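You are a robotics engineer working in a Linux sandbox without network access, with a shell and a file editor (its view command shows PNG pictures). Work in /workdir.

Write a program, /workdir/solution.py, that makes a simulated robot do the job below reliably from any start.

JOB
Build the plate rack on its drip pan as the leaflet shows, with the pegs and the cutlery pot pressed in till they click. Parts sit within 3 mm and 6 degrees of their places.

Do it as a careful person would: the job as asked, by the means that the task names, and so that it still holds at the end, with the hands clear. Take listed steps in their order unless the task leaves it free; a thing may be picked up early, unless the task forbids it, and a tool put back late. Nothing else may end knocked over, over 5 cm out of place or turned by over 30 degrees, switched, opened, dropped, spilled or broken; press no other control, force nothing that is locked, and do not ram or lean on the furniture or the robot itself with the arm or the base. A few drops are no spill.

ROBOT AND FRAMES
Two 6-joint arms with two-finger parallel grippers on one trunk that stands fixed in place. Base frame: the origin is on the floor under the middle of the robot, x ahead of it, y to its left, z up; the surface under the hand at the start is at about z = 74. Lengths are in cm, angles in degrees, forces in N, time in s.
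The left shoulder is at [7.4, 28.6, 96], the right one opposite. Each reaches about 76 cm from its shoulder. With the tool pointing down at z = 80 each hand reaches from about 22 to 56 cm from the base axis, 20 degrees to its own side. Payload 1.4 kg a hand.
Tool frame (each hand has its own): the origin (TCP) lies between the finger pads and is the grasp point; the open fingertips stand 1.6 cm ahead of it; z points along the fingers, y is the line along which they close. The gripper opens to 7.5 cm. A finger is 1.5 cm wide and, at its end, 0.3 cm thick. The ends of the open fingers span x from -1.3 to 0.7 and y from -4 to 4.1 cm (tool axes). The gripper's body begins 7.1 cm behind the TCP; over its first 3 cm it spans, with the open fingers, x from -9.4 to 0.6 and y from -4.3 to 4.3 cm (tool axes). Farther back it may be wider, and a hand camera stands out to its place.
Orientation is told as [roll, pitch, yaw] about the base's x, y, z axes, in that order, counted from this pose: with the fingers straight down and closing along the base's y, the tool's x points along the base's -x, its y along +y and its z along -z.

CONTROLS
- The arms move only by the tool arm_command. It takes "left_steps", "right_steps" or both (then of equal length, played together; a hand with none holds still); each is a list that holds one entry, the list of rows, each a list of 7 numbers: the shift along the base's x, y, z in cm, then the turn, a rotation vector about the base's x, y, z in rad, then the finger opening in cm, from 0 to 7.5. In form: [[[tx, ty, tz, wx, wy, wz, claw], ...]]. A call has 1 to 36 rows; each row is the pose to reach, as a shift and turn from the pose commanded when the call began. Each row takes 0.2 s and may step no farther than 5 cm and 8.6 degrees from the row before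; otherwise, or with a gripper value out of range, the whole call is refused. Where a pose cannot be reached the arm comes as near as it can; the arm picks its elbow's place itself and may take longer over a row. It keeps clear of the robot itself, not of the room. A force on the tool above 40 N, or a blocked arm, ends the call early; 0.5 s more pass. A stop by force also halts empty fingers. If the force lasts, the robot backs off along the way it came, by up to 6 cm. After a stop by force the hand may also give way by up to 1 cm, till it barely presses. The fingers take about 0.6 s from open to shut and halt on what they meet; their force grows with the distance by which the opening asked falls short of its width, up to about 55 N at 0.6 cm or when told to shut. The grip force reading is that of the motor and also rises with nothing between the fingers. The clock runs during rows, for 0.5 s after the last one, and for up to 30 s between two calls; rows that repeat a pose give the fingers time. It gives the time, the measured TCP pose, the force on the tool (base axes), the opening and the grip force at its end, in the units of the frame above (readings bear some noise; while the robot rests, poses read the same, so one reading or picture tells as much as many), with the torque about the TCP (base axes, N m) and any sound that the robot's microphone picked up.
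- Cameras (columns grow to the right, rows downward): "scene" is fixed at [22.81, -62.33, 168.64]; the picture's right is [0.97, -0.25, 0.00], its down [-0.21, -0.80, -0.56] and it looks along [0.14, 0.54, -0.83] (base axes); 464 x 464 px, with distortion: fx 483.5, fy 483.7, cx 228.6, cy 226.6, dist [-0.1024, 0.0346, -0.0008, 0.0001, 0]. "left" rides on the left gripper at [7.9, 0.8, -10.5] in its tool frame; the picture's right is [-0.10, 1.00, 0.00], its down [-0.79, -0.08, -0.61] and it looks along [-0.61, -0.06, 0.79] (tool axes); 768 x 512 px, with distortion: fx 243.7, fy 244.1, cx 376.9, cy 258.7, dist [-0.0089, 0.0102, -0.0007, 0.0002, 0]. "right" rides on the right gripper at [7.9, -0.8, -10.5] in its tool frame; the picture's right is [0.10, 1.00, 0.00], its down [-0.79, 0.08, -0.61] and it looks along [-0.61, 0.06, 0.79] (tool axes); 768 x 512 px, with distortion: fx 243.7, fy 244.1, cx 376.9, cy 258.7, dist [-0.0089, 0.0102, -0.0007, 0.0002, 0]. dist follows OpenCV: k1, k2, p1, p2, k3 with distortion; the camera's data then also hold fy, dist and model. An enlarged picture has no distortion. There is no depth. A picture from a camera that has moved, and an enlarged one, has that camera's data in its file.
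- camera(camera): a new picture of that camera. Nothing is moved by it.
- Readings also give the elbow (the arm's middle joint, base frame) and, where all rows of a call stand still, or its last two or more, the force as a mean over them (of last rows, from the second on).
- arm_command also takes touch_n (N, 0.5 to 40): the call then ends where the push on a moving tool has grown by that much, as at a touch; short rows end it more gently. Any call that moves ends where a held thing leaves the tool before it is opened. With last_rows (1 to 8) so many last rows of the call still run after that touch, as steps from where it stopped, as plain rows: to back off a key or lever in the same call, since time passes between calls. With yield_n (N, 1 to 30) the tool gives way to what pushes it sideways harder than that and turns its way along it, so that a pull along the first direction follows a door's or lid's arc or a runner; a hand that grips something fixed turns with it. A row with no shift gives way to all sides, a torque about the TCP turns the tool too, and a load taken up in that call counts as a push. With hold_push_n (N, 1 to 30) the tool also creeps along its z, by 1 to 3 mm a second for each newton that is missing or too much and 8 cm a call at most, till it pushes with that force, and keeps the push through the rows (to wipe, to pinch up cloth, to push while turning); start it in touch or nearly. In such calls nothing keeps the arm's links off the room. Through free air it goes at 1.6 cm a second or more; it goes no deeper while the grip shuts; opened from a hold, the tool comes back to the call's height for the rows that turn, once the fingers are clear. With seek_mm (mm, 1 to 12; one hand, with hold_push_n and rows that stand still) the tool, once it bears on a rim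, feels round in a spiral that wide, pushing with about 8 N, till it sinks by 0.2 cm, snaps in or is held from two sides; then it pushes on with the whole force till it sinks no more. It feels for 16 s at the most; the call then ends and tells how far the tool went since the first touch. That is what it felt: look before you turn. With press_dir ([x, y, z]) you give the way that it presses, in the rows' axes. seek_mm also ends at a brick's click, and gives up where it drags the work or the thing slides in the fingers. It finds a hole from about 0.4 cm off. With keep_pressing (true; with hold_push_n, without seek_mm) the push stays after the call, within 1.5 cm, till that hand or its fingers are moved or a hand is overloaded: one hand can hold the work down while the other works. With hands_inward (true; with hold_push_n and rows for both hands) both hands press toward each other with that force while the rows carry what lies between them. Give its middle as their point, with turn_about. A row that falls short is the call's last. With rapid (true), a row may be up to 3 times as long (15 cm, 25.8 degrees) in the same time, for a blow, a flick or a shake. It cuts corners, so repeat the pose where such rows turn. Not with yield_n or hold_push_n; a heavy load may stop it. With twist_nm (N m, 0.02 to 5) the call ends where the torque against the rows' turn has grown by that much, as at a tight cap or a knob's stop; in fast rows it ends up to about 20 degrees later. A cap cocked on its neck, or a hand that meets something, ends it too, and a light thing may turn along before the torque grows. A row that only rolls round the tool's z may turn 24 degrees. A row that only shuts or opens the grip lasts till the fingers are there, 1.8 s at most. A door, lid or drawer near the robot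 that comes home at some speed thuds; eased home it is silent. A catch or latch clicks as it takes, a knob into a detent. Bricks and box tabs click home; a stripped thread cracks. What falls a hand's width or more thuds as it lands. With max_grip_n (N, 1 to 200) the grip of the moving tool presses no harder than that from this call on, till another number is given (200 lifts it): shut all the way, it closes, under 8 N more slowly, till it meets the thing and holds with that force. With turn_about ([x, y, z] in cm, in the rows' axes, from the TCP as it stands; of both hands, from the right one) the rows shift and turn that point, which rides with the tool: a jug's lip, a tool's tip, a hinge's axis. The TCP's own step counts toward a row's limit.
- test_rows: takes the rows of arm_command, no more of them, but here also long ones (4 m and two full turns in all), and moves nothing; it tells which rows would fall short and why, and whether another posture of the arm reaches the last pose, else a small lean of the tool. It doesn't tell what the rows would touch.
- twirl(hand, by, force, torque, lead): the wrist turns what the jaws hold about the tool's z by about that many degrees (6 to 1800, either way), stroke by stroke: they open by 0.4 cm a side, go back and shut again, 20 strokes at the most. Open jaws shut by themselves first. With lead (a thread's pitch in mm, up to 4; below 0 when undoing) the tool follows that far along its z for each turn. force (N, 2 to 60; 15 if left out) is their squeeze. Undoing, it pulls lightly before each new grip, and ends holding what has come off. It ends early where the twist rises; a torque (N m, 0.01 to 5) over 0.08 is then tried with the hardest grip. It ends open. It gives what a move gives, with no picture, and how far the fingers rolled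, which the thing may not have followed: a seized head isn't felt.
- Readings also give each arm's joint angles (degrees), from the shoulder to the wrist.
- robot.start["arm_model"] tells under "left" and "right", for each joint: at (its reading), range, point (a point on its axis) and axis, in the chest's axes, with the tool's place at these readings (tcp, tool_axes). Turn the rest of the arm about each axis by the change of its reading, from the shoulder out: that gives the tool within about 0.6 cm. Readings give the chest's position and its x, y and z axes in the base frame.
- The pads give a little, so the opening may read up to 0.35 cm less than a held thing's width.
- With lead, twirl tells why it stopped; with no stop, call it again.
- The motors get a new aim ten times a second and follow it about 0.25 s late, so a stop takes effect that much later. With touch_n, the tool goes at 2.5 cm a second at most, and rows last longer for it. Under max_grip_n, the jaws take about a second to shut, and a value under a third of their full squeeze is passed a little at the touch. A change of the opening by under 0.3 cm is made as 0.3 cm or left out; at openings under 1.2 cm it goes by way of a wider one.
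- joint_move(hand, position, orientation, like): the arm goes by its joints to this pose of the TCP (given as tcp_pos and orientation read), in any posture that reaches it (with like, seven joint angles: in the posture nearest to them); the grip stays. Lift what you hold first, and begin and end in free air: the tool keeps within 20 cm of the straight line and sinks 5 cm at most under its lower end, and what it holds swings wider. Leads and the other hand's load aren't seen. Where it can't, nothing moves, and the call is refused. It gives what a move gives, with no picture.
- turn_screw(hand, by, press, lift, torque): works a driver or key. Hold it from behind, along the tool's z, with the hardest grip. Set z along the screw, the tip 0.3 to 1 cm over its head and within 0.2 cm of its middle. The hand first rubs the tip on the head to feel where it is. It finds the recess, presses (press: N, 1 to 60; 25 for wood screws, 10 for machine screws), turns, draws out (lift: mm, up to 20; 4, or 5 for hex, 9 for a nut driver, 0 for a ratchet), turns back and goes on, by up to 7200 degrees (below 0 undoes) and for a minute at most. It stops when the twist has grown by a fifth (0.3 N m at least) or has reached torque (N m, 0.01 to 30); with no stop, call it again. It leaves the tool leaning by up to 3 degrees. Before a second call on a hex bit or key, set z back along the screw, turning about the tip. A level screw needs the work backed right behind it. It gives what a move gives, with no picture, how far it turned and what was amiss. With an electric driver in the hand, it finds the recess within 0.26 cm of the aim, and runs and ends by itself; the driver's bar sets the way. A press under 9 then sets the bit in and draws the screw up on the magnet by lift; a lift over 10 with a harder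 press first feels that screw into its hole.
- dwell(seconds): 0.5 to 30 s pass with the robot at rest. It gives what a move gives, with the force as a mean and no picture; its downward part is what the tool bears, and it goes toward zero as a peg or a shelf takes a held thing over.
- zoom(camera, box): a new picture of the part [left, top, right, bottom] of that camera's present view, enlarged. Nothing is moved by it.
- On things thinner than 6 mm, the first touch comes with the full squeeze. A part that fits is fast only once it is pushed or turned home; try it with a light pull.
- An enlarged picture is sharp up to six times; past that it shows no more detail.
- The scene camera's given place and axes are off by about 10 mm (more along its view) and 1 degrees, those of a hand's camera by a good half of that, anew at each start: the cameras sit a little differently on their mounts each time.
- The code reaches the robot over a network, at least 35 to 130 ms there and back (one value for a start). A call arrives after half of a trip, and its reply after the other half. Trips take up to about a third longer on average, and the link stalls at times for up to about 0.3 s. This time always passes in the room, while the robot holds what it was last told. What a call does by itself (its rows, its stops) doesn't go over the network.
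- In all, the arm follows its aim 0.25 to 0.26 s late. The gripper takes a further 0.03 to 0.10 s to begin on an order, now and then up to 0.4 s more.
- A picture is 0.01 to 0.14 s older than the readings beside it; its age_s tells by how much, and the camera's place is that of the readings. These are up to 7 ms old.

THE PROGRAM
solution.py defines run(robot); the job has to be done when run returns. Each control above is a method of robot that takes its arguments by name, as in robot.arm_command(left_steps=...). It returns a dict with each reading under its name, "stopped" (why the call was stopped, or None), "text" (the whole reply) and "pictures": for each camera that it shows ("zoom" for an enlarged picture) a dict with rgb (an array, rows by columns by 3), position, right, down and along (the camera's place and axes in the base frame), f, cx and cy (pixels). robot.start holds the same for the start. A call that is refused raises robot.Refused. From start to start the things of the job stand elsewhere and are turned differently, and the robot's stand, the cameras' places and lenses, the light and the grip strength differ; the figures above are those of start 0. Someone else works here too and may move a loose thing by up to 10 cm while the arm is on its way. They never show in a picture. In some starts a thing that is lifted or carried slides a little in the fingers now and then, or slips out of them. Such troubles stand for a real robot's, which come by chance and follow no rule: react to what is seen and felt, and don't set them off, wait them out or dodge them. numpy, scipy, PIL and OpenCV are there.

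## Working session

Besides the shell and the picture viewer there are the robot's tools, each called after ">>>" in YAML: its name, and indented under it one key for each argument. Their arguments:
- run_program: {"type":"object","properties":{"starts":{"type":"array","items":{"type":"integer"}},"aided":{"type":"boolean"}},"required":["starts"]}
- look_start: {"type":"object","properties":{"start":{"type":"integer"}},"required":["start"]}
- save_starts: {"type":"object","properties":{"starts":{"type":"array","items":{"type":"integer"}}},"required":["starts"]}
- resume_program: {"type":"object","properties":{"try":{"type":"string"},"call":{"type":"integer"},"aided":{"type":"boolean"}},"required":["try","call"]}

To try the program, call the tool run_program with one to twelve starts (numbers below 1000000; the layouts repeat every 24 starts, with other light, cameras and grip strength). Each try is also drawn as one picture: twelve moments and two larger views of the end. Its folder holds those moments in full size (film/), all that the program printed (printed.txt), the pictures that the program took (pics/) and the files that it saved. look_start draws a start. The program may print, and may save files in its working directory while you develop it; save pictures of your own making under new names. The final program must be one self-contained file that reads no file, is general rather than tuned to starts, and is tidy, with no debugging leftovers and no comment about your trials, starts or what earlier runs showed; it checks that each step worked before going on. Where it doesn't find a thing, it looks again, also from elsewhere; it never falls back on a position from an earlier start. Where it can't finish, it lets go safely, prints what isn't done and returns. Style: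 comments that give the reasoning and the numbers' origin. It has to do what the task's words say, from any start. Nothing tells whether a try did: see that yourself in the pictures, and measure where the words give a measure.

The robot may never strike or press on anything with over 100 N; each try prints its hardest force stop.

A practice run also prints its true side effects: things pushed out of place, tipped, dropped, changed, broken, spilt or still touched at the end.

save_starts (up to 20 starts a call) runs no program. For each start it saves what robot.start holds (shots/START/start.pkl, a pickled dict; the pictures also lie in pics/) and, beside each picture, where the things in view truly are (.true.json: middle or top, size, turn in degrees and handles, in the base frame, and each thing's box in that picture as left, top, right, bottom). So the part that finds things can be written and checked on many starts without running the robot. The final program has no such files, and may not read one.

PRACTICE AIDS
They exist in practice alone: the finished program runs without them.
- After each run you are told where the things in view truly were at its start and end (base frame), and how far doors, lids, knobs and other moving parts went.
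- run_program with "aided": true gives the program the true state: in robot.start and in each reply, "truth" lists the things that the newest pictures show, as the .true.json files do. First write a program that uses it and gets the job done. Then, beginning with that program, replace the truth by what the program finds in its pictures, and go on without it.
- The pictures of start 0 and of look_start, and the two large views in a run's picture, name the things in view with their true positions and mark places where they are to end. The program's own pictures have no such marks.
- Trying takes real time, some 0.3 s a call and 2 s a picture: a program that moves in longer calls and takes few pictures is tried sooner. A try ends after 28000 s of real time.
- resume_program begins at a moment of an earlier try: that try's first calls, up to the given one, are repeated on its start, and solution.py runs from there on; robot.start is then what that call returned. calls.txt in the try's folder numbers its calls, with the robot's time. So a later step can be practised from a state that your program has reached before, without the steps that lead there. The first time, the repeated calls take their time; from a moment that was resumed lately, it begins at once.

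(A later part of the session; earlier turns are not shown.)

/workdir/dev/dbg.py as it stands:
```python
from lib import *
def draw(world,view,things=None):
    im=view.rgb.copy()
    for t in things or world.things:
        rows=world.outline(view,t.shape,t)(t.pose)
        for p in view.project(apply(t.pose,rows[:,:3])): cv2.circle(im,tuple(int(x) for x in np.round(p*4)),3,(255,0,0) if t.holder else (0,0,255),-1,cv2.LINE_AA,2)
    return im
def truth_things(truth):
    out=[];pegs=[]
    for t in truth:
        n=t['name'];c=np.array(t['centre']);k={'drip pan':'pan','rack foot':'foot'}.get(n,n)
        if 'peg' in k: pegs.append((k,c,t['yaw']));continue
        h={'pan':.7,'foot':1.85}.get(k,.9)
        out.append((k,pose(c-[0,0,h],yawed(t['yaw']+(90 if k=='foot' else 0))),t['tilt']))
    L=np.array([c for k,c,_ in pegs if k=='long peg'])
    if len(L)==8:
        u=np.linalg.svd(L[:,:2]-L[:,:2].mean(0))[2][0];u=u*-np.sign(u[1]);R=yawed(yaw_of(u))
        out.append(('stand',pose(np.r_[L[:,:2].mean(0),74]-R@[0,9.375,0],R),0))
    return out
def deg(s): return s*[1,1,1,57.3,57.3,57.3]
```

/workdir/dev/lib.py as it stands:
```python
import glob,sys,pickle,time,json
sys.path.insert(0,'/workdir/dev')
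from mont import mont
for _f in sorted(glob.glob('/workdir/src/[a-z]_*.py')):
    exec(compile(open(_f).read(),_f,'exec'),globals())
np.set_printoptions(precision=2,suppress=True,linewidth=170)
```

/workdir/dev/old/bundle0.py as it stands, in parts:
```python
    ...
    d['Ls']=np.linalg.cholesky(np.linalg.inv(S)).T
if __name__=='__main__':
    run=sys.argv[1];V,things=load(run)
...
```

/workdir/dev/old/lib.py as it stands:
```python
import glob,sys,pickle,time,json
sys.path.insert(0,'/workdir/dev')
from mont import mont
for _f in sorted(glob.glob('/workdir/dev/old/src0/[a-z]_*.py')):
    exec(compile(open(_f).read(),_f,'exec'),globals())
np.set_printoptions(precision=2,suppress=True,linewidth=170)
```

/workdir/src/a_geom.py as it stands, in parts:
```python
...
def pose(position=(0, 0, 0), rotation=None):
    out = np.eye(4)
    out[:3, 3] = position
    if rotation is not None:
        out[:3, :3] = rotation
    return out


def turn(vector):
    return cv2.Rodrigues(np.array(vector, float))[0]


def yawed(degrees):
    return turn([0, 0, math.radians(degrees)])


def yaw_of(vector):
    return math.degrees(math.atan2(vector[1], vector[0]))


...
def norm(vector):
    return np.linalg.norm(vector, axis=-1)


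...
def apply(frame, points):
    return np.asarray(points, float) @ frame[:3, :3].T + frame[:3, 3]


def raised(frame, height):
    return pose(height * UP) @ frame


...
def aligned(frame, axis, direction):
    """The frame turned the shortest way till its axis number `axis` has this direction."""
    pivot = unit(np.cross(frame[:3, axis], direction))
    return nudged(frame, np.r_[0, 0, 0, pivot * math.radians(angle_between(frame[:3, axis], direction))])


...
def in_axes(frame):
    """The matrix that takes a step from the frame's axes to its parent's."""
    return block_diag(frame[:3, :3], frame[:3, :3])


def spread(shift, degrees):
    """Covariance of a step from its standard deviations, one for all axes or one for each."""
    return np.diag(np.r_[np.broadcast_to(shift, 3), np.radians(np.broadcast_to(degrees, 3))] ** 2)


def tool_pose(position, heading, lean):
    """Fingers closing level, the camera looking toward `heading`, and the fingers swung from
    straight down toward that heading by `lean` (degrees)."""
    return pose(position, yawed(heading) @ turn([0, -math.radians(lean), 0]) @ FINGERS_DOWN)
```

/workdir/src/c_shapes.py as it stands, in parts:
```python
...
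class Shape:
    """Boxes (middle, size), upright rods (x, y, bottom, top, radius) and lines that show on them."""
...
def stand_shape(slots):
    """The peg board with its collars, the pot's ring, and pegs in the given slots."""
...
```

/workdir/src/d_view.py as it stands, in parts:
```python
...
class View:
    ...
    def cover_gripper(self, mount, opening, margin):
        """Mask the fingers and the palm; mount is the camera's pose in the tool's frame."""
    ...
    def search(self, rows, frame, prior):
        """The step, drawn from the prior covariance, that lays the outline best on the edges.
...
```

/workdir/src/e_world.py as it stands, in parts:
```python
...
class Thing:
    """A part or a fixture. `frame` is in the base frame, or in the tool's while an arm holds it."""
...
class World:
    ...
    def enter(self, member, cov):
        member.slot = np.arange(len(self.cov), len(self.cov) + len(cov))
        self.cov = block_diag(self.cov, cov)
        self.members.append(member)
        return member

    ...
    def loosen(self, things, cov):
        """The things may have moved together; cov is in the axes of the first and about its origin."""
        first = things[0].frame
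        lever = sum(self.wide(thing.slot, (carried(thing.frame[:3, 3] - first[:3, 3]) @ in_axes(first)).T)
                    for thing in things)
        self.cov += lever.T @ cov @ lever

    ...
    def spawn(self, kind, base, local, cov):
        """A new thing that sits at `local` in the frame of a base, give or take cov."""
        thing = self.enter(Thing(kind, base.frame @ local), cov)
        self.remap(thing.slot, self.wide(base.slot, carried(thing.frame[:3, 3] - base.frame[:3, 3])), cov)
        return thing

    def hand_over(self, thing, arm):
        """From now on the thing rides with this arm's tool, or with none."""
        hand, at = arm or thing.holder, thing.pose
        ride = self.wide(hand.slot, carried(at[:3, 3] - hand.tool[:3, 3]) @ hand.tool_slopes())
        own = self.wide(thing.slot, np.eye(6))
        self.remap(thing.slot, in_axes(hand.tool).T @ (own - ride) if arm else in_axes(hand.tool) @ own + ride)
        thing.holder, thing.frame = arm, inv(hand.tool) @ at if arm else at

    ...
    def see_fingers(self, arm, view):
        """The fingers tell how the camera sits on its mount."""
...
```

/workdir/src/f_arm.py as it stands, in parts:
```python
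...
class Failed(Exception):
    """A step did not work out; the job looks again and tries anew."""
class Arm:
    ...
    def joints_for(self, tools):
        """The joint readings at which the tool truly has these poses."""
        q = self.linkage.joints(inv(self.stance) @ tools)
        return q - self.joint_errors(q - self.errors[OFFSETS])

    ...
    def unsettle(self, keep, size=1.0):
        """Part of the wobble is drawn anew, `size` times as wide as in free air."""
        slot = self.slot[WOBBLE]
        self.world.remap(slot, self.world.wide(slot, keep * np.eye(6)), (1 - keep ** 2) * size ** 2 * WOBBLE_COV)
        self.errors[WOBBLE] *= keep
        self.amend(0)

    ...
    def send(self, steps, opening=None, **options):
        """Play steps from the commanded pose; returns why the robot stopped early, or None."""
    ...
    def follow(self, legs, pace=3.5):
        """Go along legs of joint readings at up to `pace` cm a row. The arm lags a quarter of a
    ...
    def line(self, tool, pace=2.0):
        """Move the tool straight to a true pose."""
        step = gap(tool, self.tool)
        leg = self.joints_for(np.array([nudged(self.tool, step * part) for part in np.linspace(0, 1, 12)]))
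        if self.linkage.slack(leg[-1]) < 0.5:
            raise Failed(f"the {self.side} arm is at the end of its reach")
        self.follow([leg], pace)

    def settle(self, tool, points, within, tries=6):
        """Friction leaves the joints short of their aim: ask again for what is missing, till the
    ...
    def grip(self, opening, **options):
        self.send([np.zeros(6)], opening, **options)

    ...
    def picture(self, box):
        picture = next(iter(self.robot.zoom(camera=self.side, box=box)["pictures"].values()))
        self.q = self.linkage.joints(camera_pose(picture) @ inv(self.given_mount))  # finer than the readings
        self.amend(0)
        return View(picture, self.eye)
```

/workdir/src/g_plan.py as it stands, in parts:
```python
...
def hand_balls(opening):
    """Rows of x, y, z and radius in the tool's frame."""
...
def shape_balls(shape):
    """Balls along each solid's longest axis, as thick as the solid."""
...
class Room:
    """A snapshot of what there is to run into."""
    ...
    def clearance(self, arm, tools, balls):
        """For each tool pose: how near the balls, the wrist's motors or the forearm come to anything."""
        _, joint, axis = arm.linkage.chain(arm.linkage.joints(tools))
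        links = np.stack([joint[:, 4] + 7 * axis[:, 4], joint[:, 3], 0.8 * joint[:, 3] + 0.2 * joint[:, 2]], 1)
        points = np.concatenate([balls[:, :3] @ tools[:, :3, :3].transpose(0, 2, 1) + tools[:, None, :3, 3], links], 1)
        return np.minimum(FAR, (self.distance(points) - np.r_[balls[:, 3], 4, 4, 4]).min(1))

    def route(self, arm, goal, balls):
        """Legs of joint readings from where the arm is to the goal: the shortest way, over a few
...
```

View /workdir/tmp/a.png

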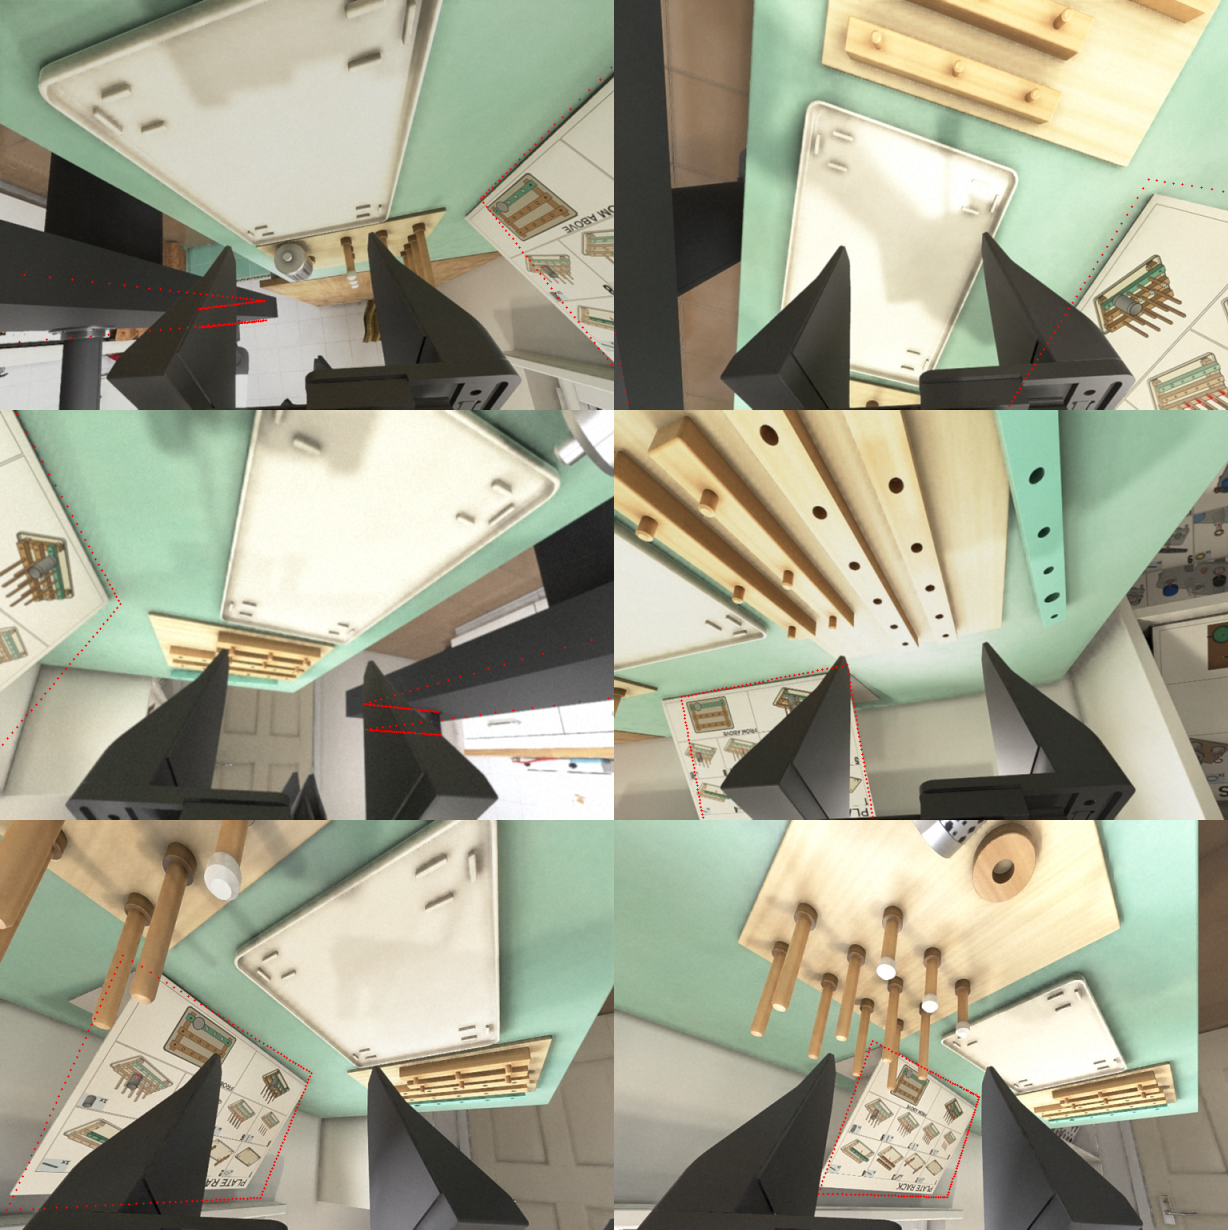

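```bash
cd /workdir; df -h /workdir | tail -1
cat > src/h_grasp.py <<'E'


# ---------------------------------------------------------------------------------------------
# Ways to hold the parts
# ---------------------------------------------------------------------------------------------

class Handling:
    """How a kind of part is held: its width between the fingers, the turns about its z that leave
    it looking the same, how far it is lifted to come free, and grasps with their drawbacks."""

    def __init__(self, width, spare, spins, lift, grasps):
        self.width, self.opening, self.lift = width, min(FULL_OPEN, width + spare), lift
        self.spins = np.array([pose(rotation=yawed(spin)) for spin in spins])
        self.grasps, self.drawbacks = np.array([g for g, _ in grasps]), np.array([d for _, d in grasps])


def bar_grasps(offsets):
    """Across the bar, with the fingertips' lowest corner 4 mm above what it lies on."""
    return [(tool_pose([x, 0, 0.4 + 1.6 * math.cos(tilt) + 0.6 * abs(math.sin(tilt))], heading, lean),
             0.03 * abs(lean - 10) + 0.12 * abs(x))
            for heading in (0, 180) for x in offsets for lean in (-15, 0, 10, 20, 30, 40, 48)
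            for tilt in [math.radians(lean)]]


def rod_grasps(heights, leans):
    return [(tool_pose([0, 0, z], 0, lean), 0.03 * abs(lean - 15) + 0.2 * k) for k, z in enumerate(heights) for lean in leans]


ROUND = range(0, 360, 12)
PEG_LEANS = (0, 15, 25, 35, 42, 49, 56)
HANDLING = {
    "foot": Handling(FOOT[1], 1.8, (0, 180), 3.0, bar_grasps((0, -2, 2, -4, 4))),
    "plain rail": Handling(RAIL[1], 1.8, (0, 180), 3.0, bar_grasps((0, -2, 2, -4, 4, -6, 6))),
    "green rail": Handling(RAIL[1], 1.8, (0,), 3.0, bar_grasps((0, -2, 2, -4, 4, -6, 6))),
    "long peg": Handling(2 * PEG_RADIUS, 1.9, ROUND, 3.0, rod_grasps(PEG_HEIGHT["long peg"] - np.array([1.5, 3.0]), PEG_LEANS)),
    "short peg": Handling(2 * CAP_RADIUS, 1.7, ROUND, 3.0, rod_grasps([PEG_HEIGHT["short peg"] - CAP_HEIGHT / 2], PEG_LEANS)),
    "pot": Handling(2 * POT_RADIUS, 1.6, ROUND, 3.5, rod_grasps((4.5, 6.0, 3.0), (50, 54, 58))),
}


def stances(arm, room, kind, frame, grasps=None):
    """For each grasp of a part at this pose: the cost of the best spin (inf if none will do) and that spin."""
    how = HANDLING[kind]
    grasps = how.grasps if grasps is None else grasps
    tools = frame @ how.spins @ grasps[:, None]
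    heights = np.array([pose(up * UP) for up in (0, how.lift / 2, how.lift)])[:, None, None]
    q = arm.joints_for(heights @ tools)
    slack, free = arm.linkage.slack(q).min(0), np.full(tools.shape[:2], -1.0)
    within = slack > 3
    if within.any():
        free[within] = room.clearance(arm, (heights @ tools)[:, within].reshape(-1, 4, 4),
                                      hand_balls(how.opening)).reshape(3, -1).min(0)
    cost = 6 / np.maximum(slack, 1) + 0.25 / np.maximum(free, 0.1) + 0.3 * norm(q[0, ..., 4:])
    cost[free < 0.2] = np.inf
    return cost.min(1), how.spins[cost.argmin(1)]
E
cat > src/j_job.py <<'E'


# ---------------------------------------------------------------------------------------------
# The job
# ---------------------------------------------------------------------------------------------

LEAFLET = Shape(plain=[((-30, 5, 16), (54, 10, 34))])
CHEST = Shape(plain=[((0, 0, 84.5), (28, 90, 11))])
SLIDE = spread((0.6, 0.05, 0.6), (0.5, 5, 0.5))
SHOVE = spread((1.2, 1.2, 0.05), (0.3, 0.3, 5))


class Job:
    def __init__(self, robot):
        self.world = World()
        self.arms = self.left, self.right = [Arm(robot, side, self.world) for side in ("left", "right")]
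        self.pan = self.stand = None

    def room(self, *without):
        solids = [(thing.shape, thing.frame) for thing in self.world.things if not thing.holder and thing not in without]
        if self.stand:
            solids.append((LEAFLET, self.stand.frame @ pose((0, 20, 0), turn([-0.38, 0, 0]))))
        return Room(solids + [(CHEST, pose())])

    def held(self, arm):
        return next((thing for thing in self.world.things if thing.holder is arm), None)

    def travel(self, arm, goal):
        balls, load = hand_balls(max(arm.width, arm.opening)), self.held(arm)
        if load:
            own = shape_balls(load.shape)
            balls = np.r_[balls, np.c_[apply(load.frame, own[:, :3]), own[:, 3]]]
        arm.follow(self.room().route(arm, goal, balls))

    def park(self, arm):
        way = math.copysign(55, arm.linkage.base[1])
        goal = tool_pose(arm.linkage.base + yawed(way) @ [27, 0, 3], way, 10)
        if norm(gap(goal, arm.tool)) > 5:
            self.travel(arm, goal)

    def look(self, arm, box, watch=None, fingers=False):
        watch, view = watch or {}, arm.picture(box)
        if fingers:
            self.world.see_fingers(arm, view)
        view.cover_gripper(arm.mount, arm.width, 0.2)
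        load = self.held(arm)
        if load:
            self.world.loosen([load], spread(0.015, 0.1))
        order = sorted(self.world.things, key=lambda thing: (thing.kind not in ("pan", "stand"), thing is load))
        seen = [thing for thing in order if self.world.see(thing, arm, view, watch.get(thing))]
        view.eye = arm.eye
        self.view = view
        return seen

    def choose(self, thing, target):
        best = (np.inf,)
        how = HANDLING[thing.kind]
        for arm in self.arms:
            room = self.room(thing)
            there, spins = stances(arm, room, thing.kind, thing.frame)
            here, end_spins = stances(arm, room, thing.kind, target)
            cost = there + here + how.drawbacks
            k = cost.argmin()
            if cost[k] < best[0]:
                best = (cost[k], arm, spins[k] @ how.grasps[k], end_spins[k] @ inv(spins[k]))
        if np.isinf(best[0]):
            raise Failed(f"no grasp serves for the {thing.kind}")
        return best[1:]

    def pick(self, arm, thing, grasp):
        how = HANDLING[thing.kind]
        self.park(self.right if arm is self.left else self.left)
        arm.opening = how.opening
        self.travel(arm, raised(thing.frame @ grasp, how.lift))
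        if thing not in self.look(arm, WIDE, {thing: SHOVE}):
            raise Failed(f"the {thing.kind} is not where it was")
        arm.settle(raised(thing.frame @ grasp, how.lift), [(0, 0, 0)], 0.3)
        arm.line(thing.frame @ grasp)
        if thing not in self.look(arm, CLOSE, {thing: SHOVE}):
            raise Failed(f"the {thing.kind} is not between the fingers")
        arm.settle(thing.frame @ grasp, [(0, 0, 0)], 0.12, 3)
        arm.grip(0)
        if abs(arm.width - how.width + 0.15) > 0.45:
            raise Failed(f"the fingers missed the {thing.kind}")
        self.world.hand_over(thing, arm)
        self.world.loosen([thing], in_axes(grasp) @ spread((0.08, 0.3, 0.08), (2, 0.7, 2)) @ in_axes(grasp).T)
        arm.line(raised(arm.tool, how.lift))
        if thing not in self.look(arm, CLOSE, {thing: in_axes(grasp) @ SLIDE @ in_axes(grasp).T}):
            raise Failed(f"the {thing.kind} is not in the hand")

    def line_up(self, arm, thing, goal, points, within):
        slide = in_axes(inv(thing.frame)) @ SLIDE @ in_axes(inv(thing.frame)).T
        for _ in range(6):
            if thing not in self.look(arm, WIDE if "peg" not in thing.kind else CLOSE, {thing: slide}):
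                raise Failed(f"the {thing.kind} is not in the hand")
            if norm(apply(goal(), points) - apply(thing.pose, points)).max() < within:
                return
            arm.settle(goal() @ inv(thing.frame), apply(thing.frame, points), 0.6 * within)

    def let_go(self, arm, thing):
        how = HANDLING[thing.kind]
        self.world.hand_over(thing, None)
        arm.grip(how.opening)
        self.world.loosen([thing], spread(0.12, 1))
        arm.unsettle(0, 1.5)
        arm.line(raised(arm.tool, how.lift))
E
cat > dev/harness.py <<'E'
from dbg import *
import os,re,copy,traceback,builtins
LOG=open('log.txt','w');CALLS=[]
def say(*a): print(*a,file=LOG,flush=True)
def both(*a): say(*a);print(*a,flush=True)
class Tap:
    def __init__(s,r): s.r=r;s.start=r.start;s.Refused=r.Refused;s.n=0;s.truth=r.start.get('truth');s.t=0
    def __getattr__(s,name):
        def call(**k):
            out=getattr(s.r,name)(**k);s.n+=1;s.truth=out.get('truth') or s.truth;s.t=out.get('t',s.t)
            CALLS.append((name,k,{a:b for a,b in out.items() if a!='pictures'}))
            for p in (out.get('pictures') or {}).values(): s.pic=p
            snd=[l for l in out['text'].split('\n') if re.search('sound|heard|click|thud',l)]
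            if out.get('stopped') or snd: say(f'  [{s.n}] STOP/SOUND',out.get('stopped'),snd)
            return out
        return call
def snapshot(job):
    memo={id(a.robot):None for a in job.arms};memo.update({id(s):s for s in SHAPES.values()})
    return copy.deepcopy(job.world,memo)
def install():
    os.makedirs('look',exist_ok=True);look=Job.look;see=World.see;line=[]
    def see2(self,thing,arm,view,astray=None):
        before=inv(arm.eye)@thing.pose;ok=see(self,thing,arm,view,astray);f=thing.last_fit
        if f: line.append(f'{thing.kind[:2]}{"*" if thing.holder else ""}{"+" if ok else "-"}{f.support*100:.0f}/{f.marks*100:.0f}:{norm(f.step[:3]):.2f}')
        return ok
    def look2(self,arm,*a,**k):
        del line[:];pre=snapshot(self);out=look(self,arm,*a,**k);n=arm.robot.n
        say(f'  [{n}] look {arm.side[0]}',' '.join(line))
        cv2.imwrite(f'look/{n:04d}.jpg',draw(self.world,self.view)[:,:,::-1],[1,88])
        pic=dict(arm.robot.pic);pic['rgb']=cv2.imencode('.jpg',pic['rgb'],[1,96])[1]
        pickle.dump(dict(pre=pre,post=snapshot(self),pic=pic,side=arm.side),open(f'look/{n:04d}.pkl','wb'))
        return out
    Job.look=look2;World.see=see2
def finish(): pickle.dump(CALLS,open('calls.pkl','wb'))
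E
cat > dev/mont.py <<'E'
import sys,pickle,numpy as np,cv2,glob
def mont(ims,out,cols=2,scale=1.0,labels=None):
    ims=[cv2.resize(i,None,fx=scale,fy=scale,interpolation=cv2.INTER_AREA) if scale!=1 else i.copy() for i in ims]
    h=max(i.shape[0] for i in ims);w=max(i.shape[1] for i in ims)
    rows=(len(ims)+cols-1)//cols
    M=np.zeros((rows*h,cols*w,3),np.uint8)
    for k,i in enumerate(ims):
        i=np.ascontiguousarray(i if i.ndim==3 else np.dstack([i]*3))
        if labels is not None: cv2.putText(i,str(labels[k]),(4,16),0,0.55,(255,0,255),2)
        M[k//cols*h:k//cols*h+i.shape[0],k%cols*w:k%cols*w+i.shape[1]]=i
    cv2.imwrite(out,M[:,:,::-1])
if __name__=='__main__':
    # mont.py cols scale run:n,n,n run:n ...
    ims=[];lab=[]
    for a in sys.argv[3:]:
        r,ns=a.split(':');d=glob.glob(f'/workdir/runs/*{r}')[-1]
        for n in ns.split(','): ims.append(cv2.imread(f'{d}/look/{int(n):04d}.jpg')[:,:,::-1]);lab.append(f'{r}:{n}')
    mont(ims,'/workdir/tmp/a.png',int(sys.argv[1]),float(sys.argv[2]),lab)
E
cat > solution.py <<'E'
import sys; sys.path.insert(0,'/workdir/dev')
from harness import *
import lib
def run(robot):
    install();robot=Tap(robot)
    try: main(robot)
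    except Exception: both(traceback.format_exc()[-900:])
    finish()
def main(robot):
    job=Job(robot);w=job.world;L,R=job.arms
    for k,T,tilt in truth_things(robot.start['truth']):
        t=w.enter(Thing(k,T),spread((.4,.4,.02),(.02,.02,1.5)) if k in('pan','stand') else spread(.5,(6,6,2)))
        if k=='pan': job.pan=t
        if k=='stand': job.stand=t
    pan=job.pan;p=pan.frame[:3,3]
    for arm,other in((R,L),(L,R)):
        job.park(other)
        for i,(h,l,d,z) in enumerate(((0,25,16,98),(40,15,8,94),(-40,35,14,92),(0,45,14,90))):
            tgt=p if arm is L else (p+job.stand.frame[:3,3])/2
            way=yaw_of(tgt-arm.linkage.base)+h
            T=tool_pose([*(tgt-yawed(way)@[d*.5,0,0])[:2],z+(4 if arm is R else 0)],way,l)
            if arm.linkage.slack(arm.joints_for(T))<5: continue
            job.travel(arm,T);job.look(arm,WIDE,fingers=i<2)
    def err(t,goal): return deg(gap(t.pose,goal))
    def descend(arm,t,goal,steps,tag):
        for d in steps:
            a=arm.read;why=arm.send([[0,0,-d,0,0,0]]*3)
            say(f'  [{robot.n}] {tag} down {d} err',err(t,goal()),'F',arm.force.round(1))
            if why or 'click' in arm.heard or arm.force[2]>30: break
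    feet=sorted([t for t in w.things if t.kind=='foot'],key=lambda t:t.frame[1,3])
    rails=sorted([t for t in w.things if t.kind=='plain rail'],key=lambda t:t.frame[1,3])+[t for t in w.things if t.kind=='green rail']
    plan=[(feet[0],pose((12,0,PAN_FLOOR),yawed(90)),.9),(feet[1],pose((-12,0,PAN_FLOOR),yawed(90)),.9)]+[(r,pose((0,y,PAN_FLOOR+FOOT[2])),2.0) for r,y in zip(rails,(6.8,0,-6.8))]
    for t,local,h in plan:
        arm,grasp,spin=job.choose(t,pan.frame@local);goal=lambda:pan.frame@local@spin
        say('==',t.kind,arm.side,grasp[:3,3],grasp[:3,2])
        job.pick(arm,t,grasp);say('  inhand',deg(gap(inv(t.frame),grasp)),arm.width)
        pts=[(x,0,0) for x in((-8,8) if t.kind=='foot' else(-12,12))]
        job.travel(arm,raised(goal(),3.5)@inv(t.frame))
        job.look(arm,WIDE);arm.line(raised(goal(),h)@inv(t.frame))
        job.line_up(arm,t,lambda:raised(goal(),h),pts,.1);say('  lined',err(t,goal()))
        descend(arm,t,goal,[.3]*3+[.2] if h<1 else [.3,.3,.5,.5,.4,.2],'')
        job.look(arm,WIDE);say('  seated',err(t,goal()))
        job.let_go(arm,t);job.look(arm,WIDE);both(t.kind,'left',err(t,goal()),robot.t)
    slots=list(STAND_SLOTS)
    for slot,rail,x in((4,0,-7.5),(5,0,-2.5),(6,0,2.5),(8,2,-7.5)):
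        kind,(sx,sy)=STAND_SLOTS[slot];slots.remove(STAND_SLOTS[slot]);job.stand.shape=stand_shape(slots)
        t=w.spawn(kind,job.stand,pose((sx,sy,COLLAR_TOP)),spread(.04,1));rail=rails[rail]
        x*=np.sign(rail.frame[:3,0]@pan.frame[:3,0]);local=pose((x,0,RAIL[2]))
        arm,grasp,spin=job.choose(t,rail.frame@local);goal=lambda:aligned(rail.frame@local,2,UP)@spin
        say('==',t.kind,arm.side,grasp[:3,3],grasp[:3,2])
        job.pick(arm,t,grasp);say('  inhand',deg(gap(inv(t.frame),grasp)),arm.width)
        job.look(arm,[300,60,480,180])
        job.travel(arm,raised(goal(),3.5)@inv(t.frame))
        job.look(arm,WIDE);arm.line(raised(goal(),1.7)@inv(t.frame))
        job.line_up(arm,t,lambda:raised(goal(),1.7),[(0,0,-TENON)],.06);say('  lined',err(t,goal()))
        arm.heard='';descend(arm,t,goal,[.3]*14,'')
        arm.unsettle(0,4);job.look(arm,CLOSE);say('  seated',err(t,goal()))
        while arm.force[2]>4: arm.send([[0,0,.3,0,0,0]]*3)
        job.let_go(arm,t);job.look(arm,CLOSE);both(t.kind,'left',err(t,goal()),robot.t,'click' in arm.heard)
E
```

```text
/dev/vda        252G  2.1G   80G   3% /
```

>>> run_program:
  starts: [1]
  aided: true

```text
start 1: the program ran to its end; ended at 429 s after 423 calls; force stops 0; side effects: rack peg is still touched; picture: runs/010_start1/film.png
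truly, at the start (base frame, cm): drip pan middle [36.7, 11.6, 74.7], turned -90.0 degrees; rack foot middle [38.1, 32.8, 76.6], turned -89.0 degrees; rack foot middle [38.0, 38.0, 76.6], turned -89.0 degrees; plain rail middle [41.8, 43.5, 75.7], turned 1.0 degrees; plain rail middle [41.7, 49.1, 75.7], turned 1.0 degrees; green rail middle [43.5, 59.8, 75.4], turned 16.0 degrees; long peg middle [53.5, -10.2, 80.7], turned -89.0 degrees; long peg middle [53.6, -16.2, 80.7], turned -89.0 degrees; long peg middle [53.8, -22.2, 80.7], turned -89.0 degrees; long peg middle [53.9, -28.2, 80.7], turned -89.0 degrees; long peg middle [47.3, -10.4, 80.7], turned -89.0 degrees; long peg middle [47.5, -16.4, 80.7], turned -89.0 degrees; long peg middle [47.6, -22.4, 80.7], turned -89.0 degrees; long peg middle [47.7, -28.4, 80.7], turned -89.0 degrees; short peg middle [41.0, -10.5, 78.7], turned -89.0 degrees; short peg middle [41.2, -16.5, 78.7], turned -89.0 degrees
truly, at the end (base frame, cm): drip pan middle [36.7, 11.6, 74.7], turned -90.0 degrees; rack foot middle [36.8, -0.4, 76.2], turned -90.0 degrees; rack foot middle [36.8, 23.6, 76.2], turned -90.0 degrees; plain rail middle [43.5, 11.6, 77.5], turned -90.0 degrees; plain rail middle [36.8, 11.7, 77.5], turned -90.0 degrees; green rail middle [30.0, 11.6, 77.5], turned -90.0 degrees; long peg middle [53.5, -10.2, 80.7], turned -89.0 degrees; long peg middle [53.6, -16.2, 80.7], turned -89.0 degrees; long peg middle [53.8, -22.2, 80.7], turned -89.0 degrees; long peg middle [53.9, -28.2, 80.7], turned -89.0 degrees; long peg middle [43.3, 19.0, 83.6], turned -63.0 degrees; long peg middle [59.2, 13.6, 74.7], turned -27.0 degrees; long peg middle [43.2, 9.1, 84.3], turned -55.0 degrees; long peg middle [47.7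, -28.4, 80.7], turned -89.0 degrees; short peg middle [41.0, -10.5, 78.7], turned -89.0 degrees; short peg middle [41.2, -16.5, 78.7], turned -89.0 degrees
foot left [-0.05 -0.    0.24  0.05  0.41  0.33] 82.5
foot left [-0.06  0.03  0.2  -0.12  0.4   0.28] 119.2
plain rail left [ 0.03  0.12  0.27  0.28 -0.41  0.12] 165.2
plain rail left [ 0.    0.12  0.29  0.26 -0.4   0.01] 213.3
green rail left [ 0.02  0.06  0.29  0.23 -0.26  0.27] 265.7
long peg left [ 3.8  -1.15  0.51 -2.23 -7.08 -0.21] 339.3 False
long peg left [ 2.13  2.78  1.38  5.32 -4.43  0.31] 411.1 False
Traceback (most recent call last):
  File "solution.py", line 6, in run
    try: main(robot)
         ~~~~^^^^^^^
  File "solution.py", line 55, in main
    job.line_up(arm,t,lambda:raised(goal(),1.7),[(0,0,-TENON)],.06);say('  lined',err(t,goal()))
    ~~~~~~~~~~~^^^^^^^^^^^^^^^^^^^^^^^^^^^^^^^^^^^^^^^^^^^^^^^^^^^^
  File "/workdir/src/j_job.py", line 95, in line_up
    raise Failed(f"the {thing.kind} is not in the hand")
lib.Failed: the long peg is not in the hand
```

```bash
cd /workdir/runs/010_start1; sed -n '9,34p' log.txt | cut -c1-170; echo ...; awk '/== long/{n++} n>=1' log.txt | cut -c1-150 | head -90
```

```text
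== foot left [0.   0.   2.08] [ 0.17 -0.   -0.98]
  [20] look l pa+79/79:0.25 fo+54/48:0.03 fo+56/34:0.11 pl+81/83:0.05 pl+84/86:0.30 gr+75/78:0.57
  [23] look l pa+80/80:0.02 fo+56/45:0.13 fo+58/40:0.06 pl+83/92:0.04 pl+85/85:0.01
  [26] look l pa+81/81:0.02 fo+62/42:0.08 pl+84/90:0.02 pl+86/91:0.02 fo*+51/38:0.21
  inhand [ 0.14 -0.01 -0.16  0.83 -0.39 -0.15] 2.33
  [28] look l pa+74/74:0.20 st+59/55:0.07 fo*+60/36:0.04
  [30] look l pa+74/74:0.03 st+57/52:0.08 fo*+61/37:0.02
  [36] look l pa+74/74:0.03 st+56/51:0.04 fo*+59/37:0.02
  [43] look l pa+75/75:0.09 st+56/52:0.06 fo*+60/38:0.01
  [50] look l pa+75/75:0.03 st+56/51:0.05 fo*+61/40:0.01
  [57] look l pa+74/74:0.01 st+56/53:0.05 fo*+60/36:0.00
  [64] look l pa+74/74:0.03 st+56/52:0.04 fo*+60/37:0.00
  lined [-0.03 -0.02  0.87 -0.02  0.13  0.12]
  [65]  down 0.3 err [-0.03 -0.05  0.67 -0.19 -0.1   0.01] F [ 0.8 -1.  -0.4]
  [66]  down 0.3 err [-0.04 -0.09  0.39 -0.2  -0.11 -0.08] F [-0.8  1.1  0.6]
  [67]  down 0.3 err [-0.03 -0.03  0.28 -0.41 -0.12  0.08] F [ 1.5 -1.1  3.8]
  [68]  down 0.2 err [-0.07 -0.06  0.23 -0.42 -0.02 -0.02] F [-1.   1.5  4. ]
  [69] look l pa+73/73:0.04 st+58/55:0.05 fo*+59/36:0.01
  seated [-0.03 -0.03  0.24 -0.42  0.01  0.22]
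  [72] look l pa+68/68:0.14 st+58/54:0.09 fo+65/45:0.04
foot left [-0.05 -0.    0.24  0.05  0.41  0.33] 82.5
== foot left [0.   0.   2.08] [ 0.17  0.   -0.98]
  [74] look l pa+76/76:0.24 fo+57/46:0.10 pl+78/85:0.03 pl+82/88:0.03 gr+75/80:0.23
  [77] look l pa+71/71:0.10 fo+55/44:0.08 pl+75/82:0.06 pl+86/92:0.02
  [81] look l pa+76/76:0.09 pl+79/84:0.12 pl+84/91:0.01 fo*+57/43:0.13
  inhand [ 0.05 -0.02 -0.18  0.62 -0.91 -0.07] 2.33
...
== long peg left [0.  0.  8.9] [ 0.38  0.43 -0.82]
  [264] look l st+61/49:0.11 lo+64/39:0.03
  [267] look l st+57/46:0.14 lo+68/40:0.04
  [273] look l st+59/44:0.07 lo*+70/61:0.18
  inhand [-0.05 -0.05 -0.12 -0.13 -0.22 -0.1 ] 1.14
  [274] look l st+57/45:0.03 lo*+64/54:0.04
  [276] look l pa+66/66:0.07 st+64/58:0.06 fo+76/76:0.02 pl+83/82:0.04 pl+83/84:0.02 lo*+76/63:0.01
  [278] look l pa+67/67:0.11 st+68/52:0.04 pl+82/83:0.04 pl+85/85:0.01 lo*+78/64:0.02
  [285] look l pa+65/65:0.03 st+70/55:0.05 pl+83/83:0.03 pl+84/85:0.01 lo*+77/62:0.01
  [292] look l pa+63/63:0.03 st+70/56:0.04 pl+82/84:0.03 pl+83/84:0.02 lo*+78/65:0.01
  [299] look l pa+66/66:0.06 st+69/56:0.03 pl+81/82:0.03 pl+84/85:0.02 lo*+79/65:0.01
  [306] look l pa+64/64:0.06 st+69/56:0.06 pl+82/84:0.01 pl+84/84:0.01 lo*+79/67:0.01
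  [313] look l pa+65/65:0.05 st+69/57:0.04 pl+83/84:0.03 pl+84/85:0.02 lo*+79/66:0.01
  lined [ 0.07 -0.07  1.76  0.05 -0.12 -0.15]
  [320]  down 0.3 err [ 0.02 -0.02  1.6   0.08 -0.03 -0.15] F [-0.1  0.4  1. ]
  [321]  down 0.3 err [ 0.02 -0.03  1.25  0.1   0.07 -0.16] F [0.2 0.  0.9]
  [322]  down 0.3 err [ 0.03  0.01  1.14  0.1   0.08 -0.06] F [-1.8  0.4  5.5]
  [323]  down 0.3 err [ 0.04 -0.03  0.85  0.08 -0.02 -0.16] F [-1.8  0.8  6.2]
  [324]  down 0.3 err [ 0.11  0.02  0.56 -0.01 -0.3  -0.07] F [-2.1  0.2  7.6]
  [325]  down 0.3 err [ 0.46 -0.16  0.48 -0.2  -0.97 -0.17] F [-2.   0.7  9.1]
  [326]  down 0.3 err [ 0.99 -0.17  0.4  -0.41 -1.73 -0.08] F [-1.6  0.3 10.3]
  [327]  down 0.3 err [ 1.4  -0.29  0.34 -0.71 -2.48 -0.04] F [-2.5  0.  12.2]
  [328]  down 0.3 err [ 1.72 -0.53  0.3  -0.95 -3.34 -0.15] F [-2.3  0.6 13.1]
  [329]  down 0.3 err [ 2.28 -0.6   0.25 -1.25 -4.39 -0.06] F [-2.5  0.2 14.7]
  [330]  down 0.3 err [ 2.58 -0.85  0.19 -1.49 -4.94 -0.32] F [-3.2  0.5 15.6]
  [331]  down 0.3 err [ 2.94 -0.92  0.14 -1.73 -5.81 -0.33] F [-2.8  0.4 16.2]
  [332]  down 0.3 err [ 3.46 -1.05  0.07 -1.94 -6.57 -0.23] F [-2.8 -0.  17. ]
  [333]  down 0.3 err [ 3.91 -1.16 -0.02 -2.16 -7.34 -0.24] F [-3.1  0.5 17.3]
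  [334] look l st+67/43:0.63 pl-46/26:0.14 lo*-32/9:0.09
  seated [ 4.12 -1.25  0.4  -2.49 -7.94 -0.18]
  [340] look l pa+59/59:0.03 st+70/56:0.03 pl+80/75:0.04 pl+84/85:0.04 lo-36/18:0.42
long peg left [ 3.8  -1.15  0.51 -2.23 -7.08 -0.21] 339.3 False
== long peg right [0.  0.  8.9] [-0.18  0.55 -0.82]
  [343] look r pa+48/48:0.09 st+59/45:0.12 fo+53/53:0.04 pl+70/65:0.08 lo-16/26:0.23 lo+70/45:0.08
  [346] look r pa+68/68:0.03 st+57/41:0.05 pl+76/76:0.02 lo+69/37:0.05
  [350] look r pa+71/71:0.09 st+60/42:0.04 fo+47/47:0.08 pl+67/46:0.04 lo*+69/56:0.19
  inhand [ 0.04 -0.12 -0.18  0.93  0.82  0.25] 1.15
  [351] look r st+54/43:0.02 lo*+68/57:0.01
  [353] look r pa+49/49:0.31 fo+64/64:0.12 pl+63/53:0.07 pl+75/68:0.05 gr+72/65:0.03 lo+59/63:0.64 lo*+67/53:0.02
  [355] look r pa+59/59:0.18 fo+63/63:0.09 pl+65/59:0.05 pl+77/73:0.01 gr+76/76:0.01 lo-41/41:0.30 lo*+58/34:0.02
  [357] look r pa+58/58:0.11 fo+67/67:0.08 pl+65/58:0.09 pl+77/73:0.02 gr+76/76:0.02 lo-5/0:0.14 lo*+62/40:0.01
  [364] look r pa+57/57:0.02 fo+67/67:0.06 pl+66/56:0.09 pl+79/73:0.03 gr+75/75:0.01 lo-37/37:0.42 lo*+63/43:0.01
  [366] look r pa+58/58:0.05 fo+65/65:0.07 pl+66/59:0.08 pl+79/74:0.03 gr+76/76:0.01 lo-12/4:0.11 lo*+64/44:0.02
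  [373] look r pa+54/54:0.10 fo+67/67:0.08 pl+68/62:0.08 pl+79/74:0.01 gr+76/76:0.01 lo+52/56:0.24 lo*+67/48:0.02
  [380] look r pa+48/48:0.15 fo+73/73:0.09 pl+66/58:0.08 pl+77/72:0.02 gr+78/78:0.02 lo+39/44:0.21 lo*+61/40:0.01
  lined [ 0.04  0.    1.7   0.1  -0.12  0.07]
  [387]  down 0.3 err [ 0.04 -0.    1.52  0.11 -0.12  0.07] F [-1.3 -1.1 -0.3]
  [388]  down 0.3 err [ 0.18  0.13  1.48  0.32 -0.36  0.02] F [-1.9 -2.2  0.8]
  [389]  down 0.3 err [ 0.16  0.14  1.36  0.33 -0.36  0.12] F [2.  2.  6.6]
  [390]  down 0.3 err [ 0.33  0.39  1.34  0.79 -0.76  0.07] F [2.2 2.4 7.2]
  [391]  down 0.3 err [ 0.67  0.72  1.28  1.51 -1.31  0.12] F [0.8 1.5 8.8]
  [392]  down 0.3 err [ 0.75  1.    1.26  1.94 -1.59  0.23] F [0.6 1.  9.5]
  [393]  down 0.3 err [ 0.91  1.08  1.25  2.19 -1.75  0.23] F [-0.3 -0.2  9.8]
  [394]  down 0.3 err [ 1.2   1.47  1.22  3.12 -2.53  0.22] F [ 0.8  0.5 10.8]
  [395]  down 0.3 err [ 1.37  1.73  1.19  3.59 -2.92  0.26] F [ 0.2  0.1 11.7]
  [396]  down 0.3 err [ 1.59  2.01  1.13  4.18 -3.29  0.37] F [-1.9 -1.6 11.6]
  [397]  down 0.3 err [ 1.78  2.3   1.12  4.73 -3.74  0.31] F [-1.4 -1.1 12.9]
  [398]  down 0.3 err [ 2.11  2.69  1.07  5.5  -4.4   0.39] F [-2.  -1.8 12.8]
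  [399]  down 0.3 err [ 2.3   3.02  1.05  6.05 -4.83  0.43] F [-0.3 -0.3 12.7]
  [400]  down 0.3 err [ 2.52  3.35  0.99  6.78 -5.37  0.47] F [ 0.1  0.5 13.5]
  [401] look r pa+34/34:0.37 fo+69/69:0.22 pl+57/49:0.14 pl+77/67:0.02 lo-32/47:0.05 lo*-31/19:0.07
  seated [ 2.46  3.6   1.56  7.05 -5.97  0.43]
  [409] look r pa+59/59:0.19 fo+71/71:0.10 pl+69/63:0.13 pl+78/72:0.02 gr+76/76:0.01 lo-10/10:0.07 lo-12/23:0.12
long peg left [ 2.13  2.78  1.38  5.32 -4.43  0.31] 411.1 False
== long peg right [0.  0.  8.9] [-0.04  0.42 -0.91]
  [411] look r pa+73/73:0.18 st+61/46:0.02 fo+55/55:0.05 pl+69/69:0.03 lo+65/39:0.06
  [414] look r st+61/47:0.06 lo+67/46:0.06
  [418] look r st+60/46:0.07 lo*+71/66:0.10
  inhand [-0.05  0.06 -0.08  0.13 -0.2  -0.2 ] 1.15
  [419] look r st+49/47:0.01 lo*+72/66:0.03
  [421] look r pa+42/42:0.11 st+52/52:0.05 fo+70/70:0.05 pl+71/65:0.05 pl+74/69:0.02 gr+74/68:0.02 lo-4/4:0.02 lo-14/25:0.09 lo*+67/54:0.06
  [423] look r pa+53/53:0.11 fo+70/70:0.08 pl+69/62:0.09 pl+78/75:0.05 gr+81/81:0.02 lo-5/5:0.02 lo-12/19:0.38 lo*-52/26:0.04
Traceback (most recent call last):
  File "solution.py", line 6, in run
    try: main(robot)
         ~~~~^^^^^^^
  File "solution.py", line 55, in main
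    job.line_up(arm,t,lambda:raised(goal(),1.7),[(0,0,-TENON)],.06);say('  lined',err(t,goal()))
    ~~~~~~~~~~~^^^^^^^^^^^^^^^^^^^^^^^^^^^^^^^^^^^^^^^^^^^^^^^^^^^^
  File "/workdir/src/j_job.py", line 95, in line_up
    raise Failed(f"the {thing.kind} is not in the hand")
lib.Failed: the long peg is not in the hand
```

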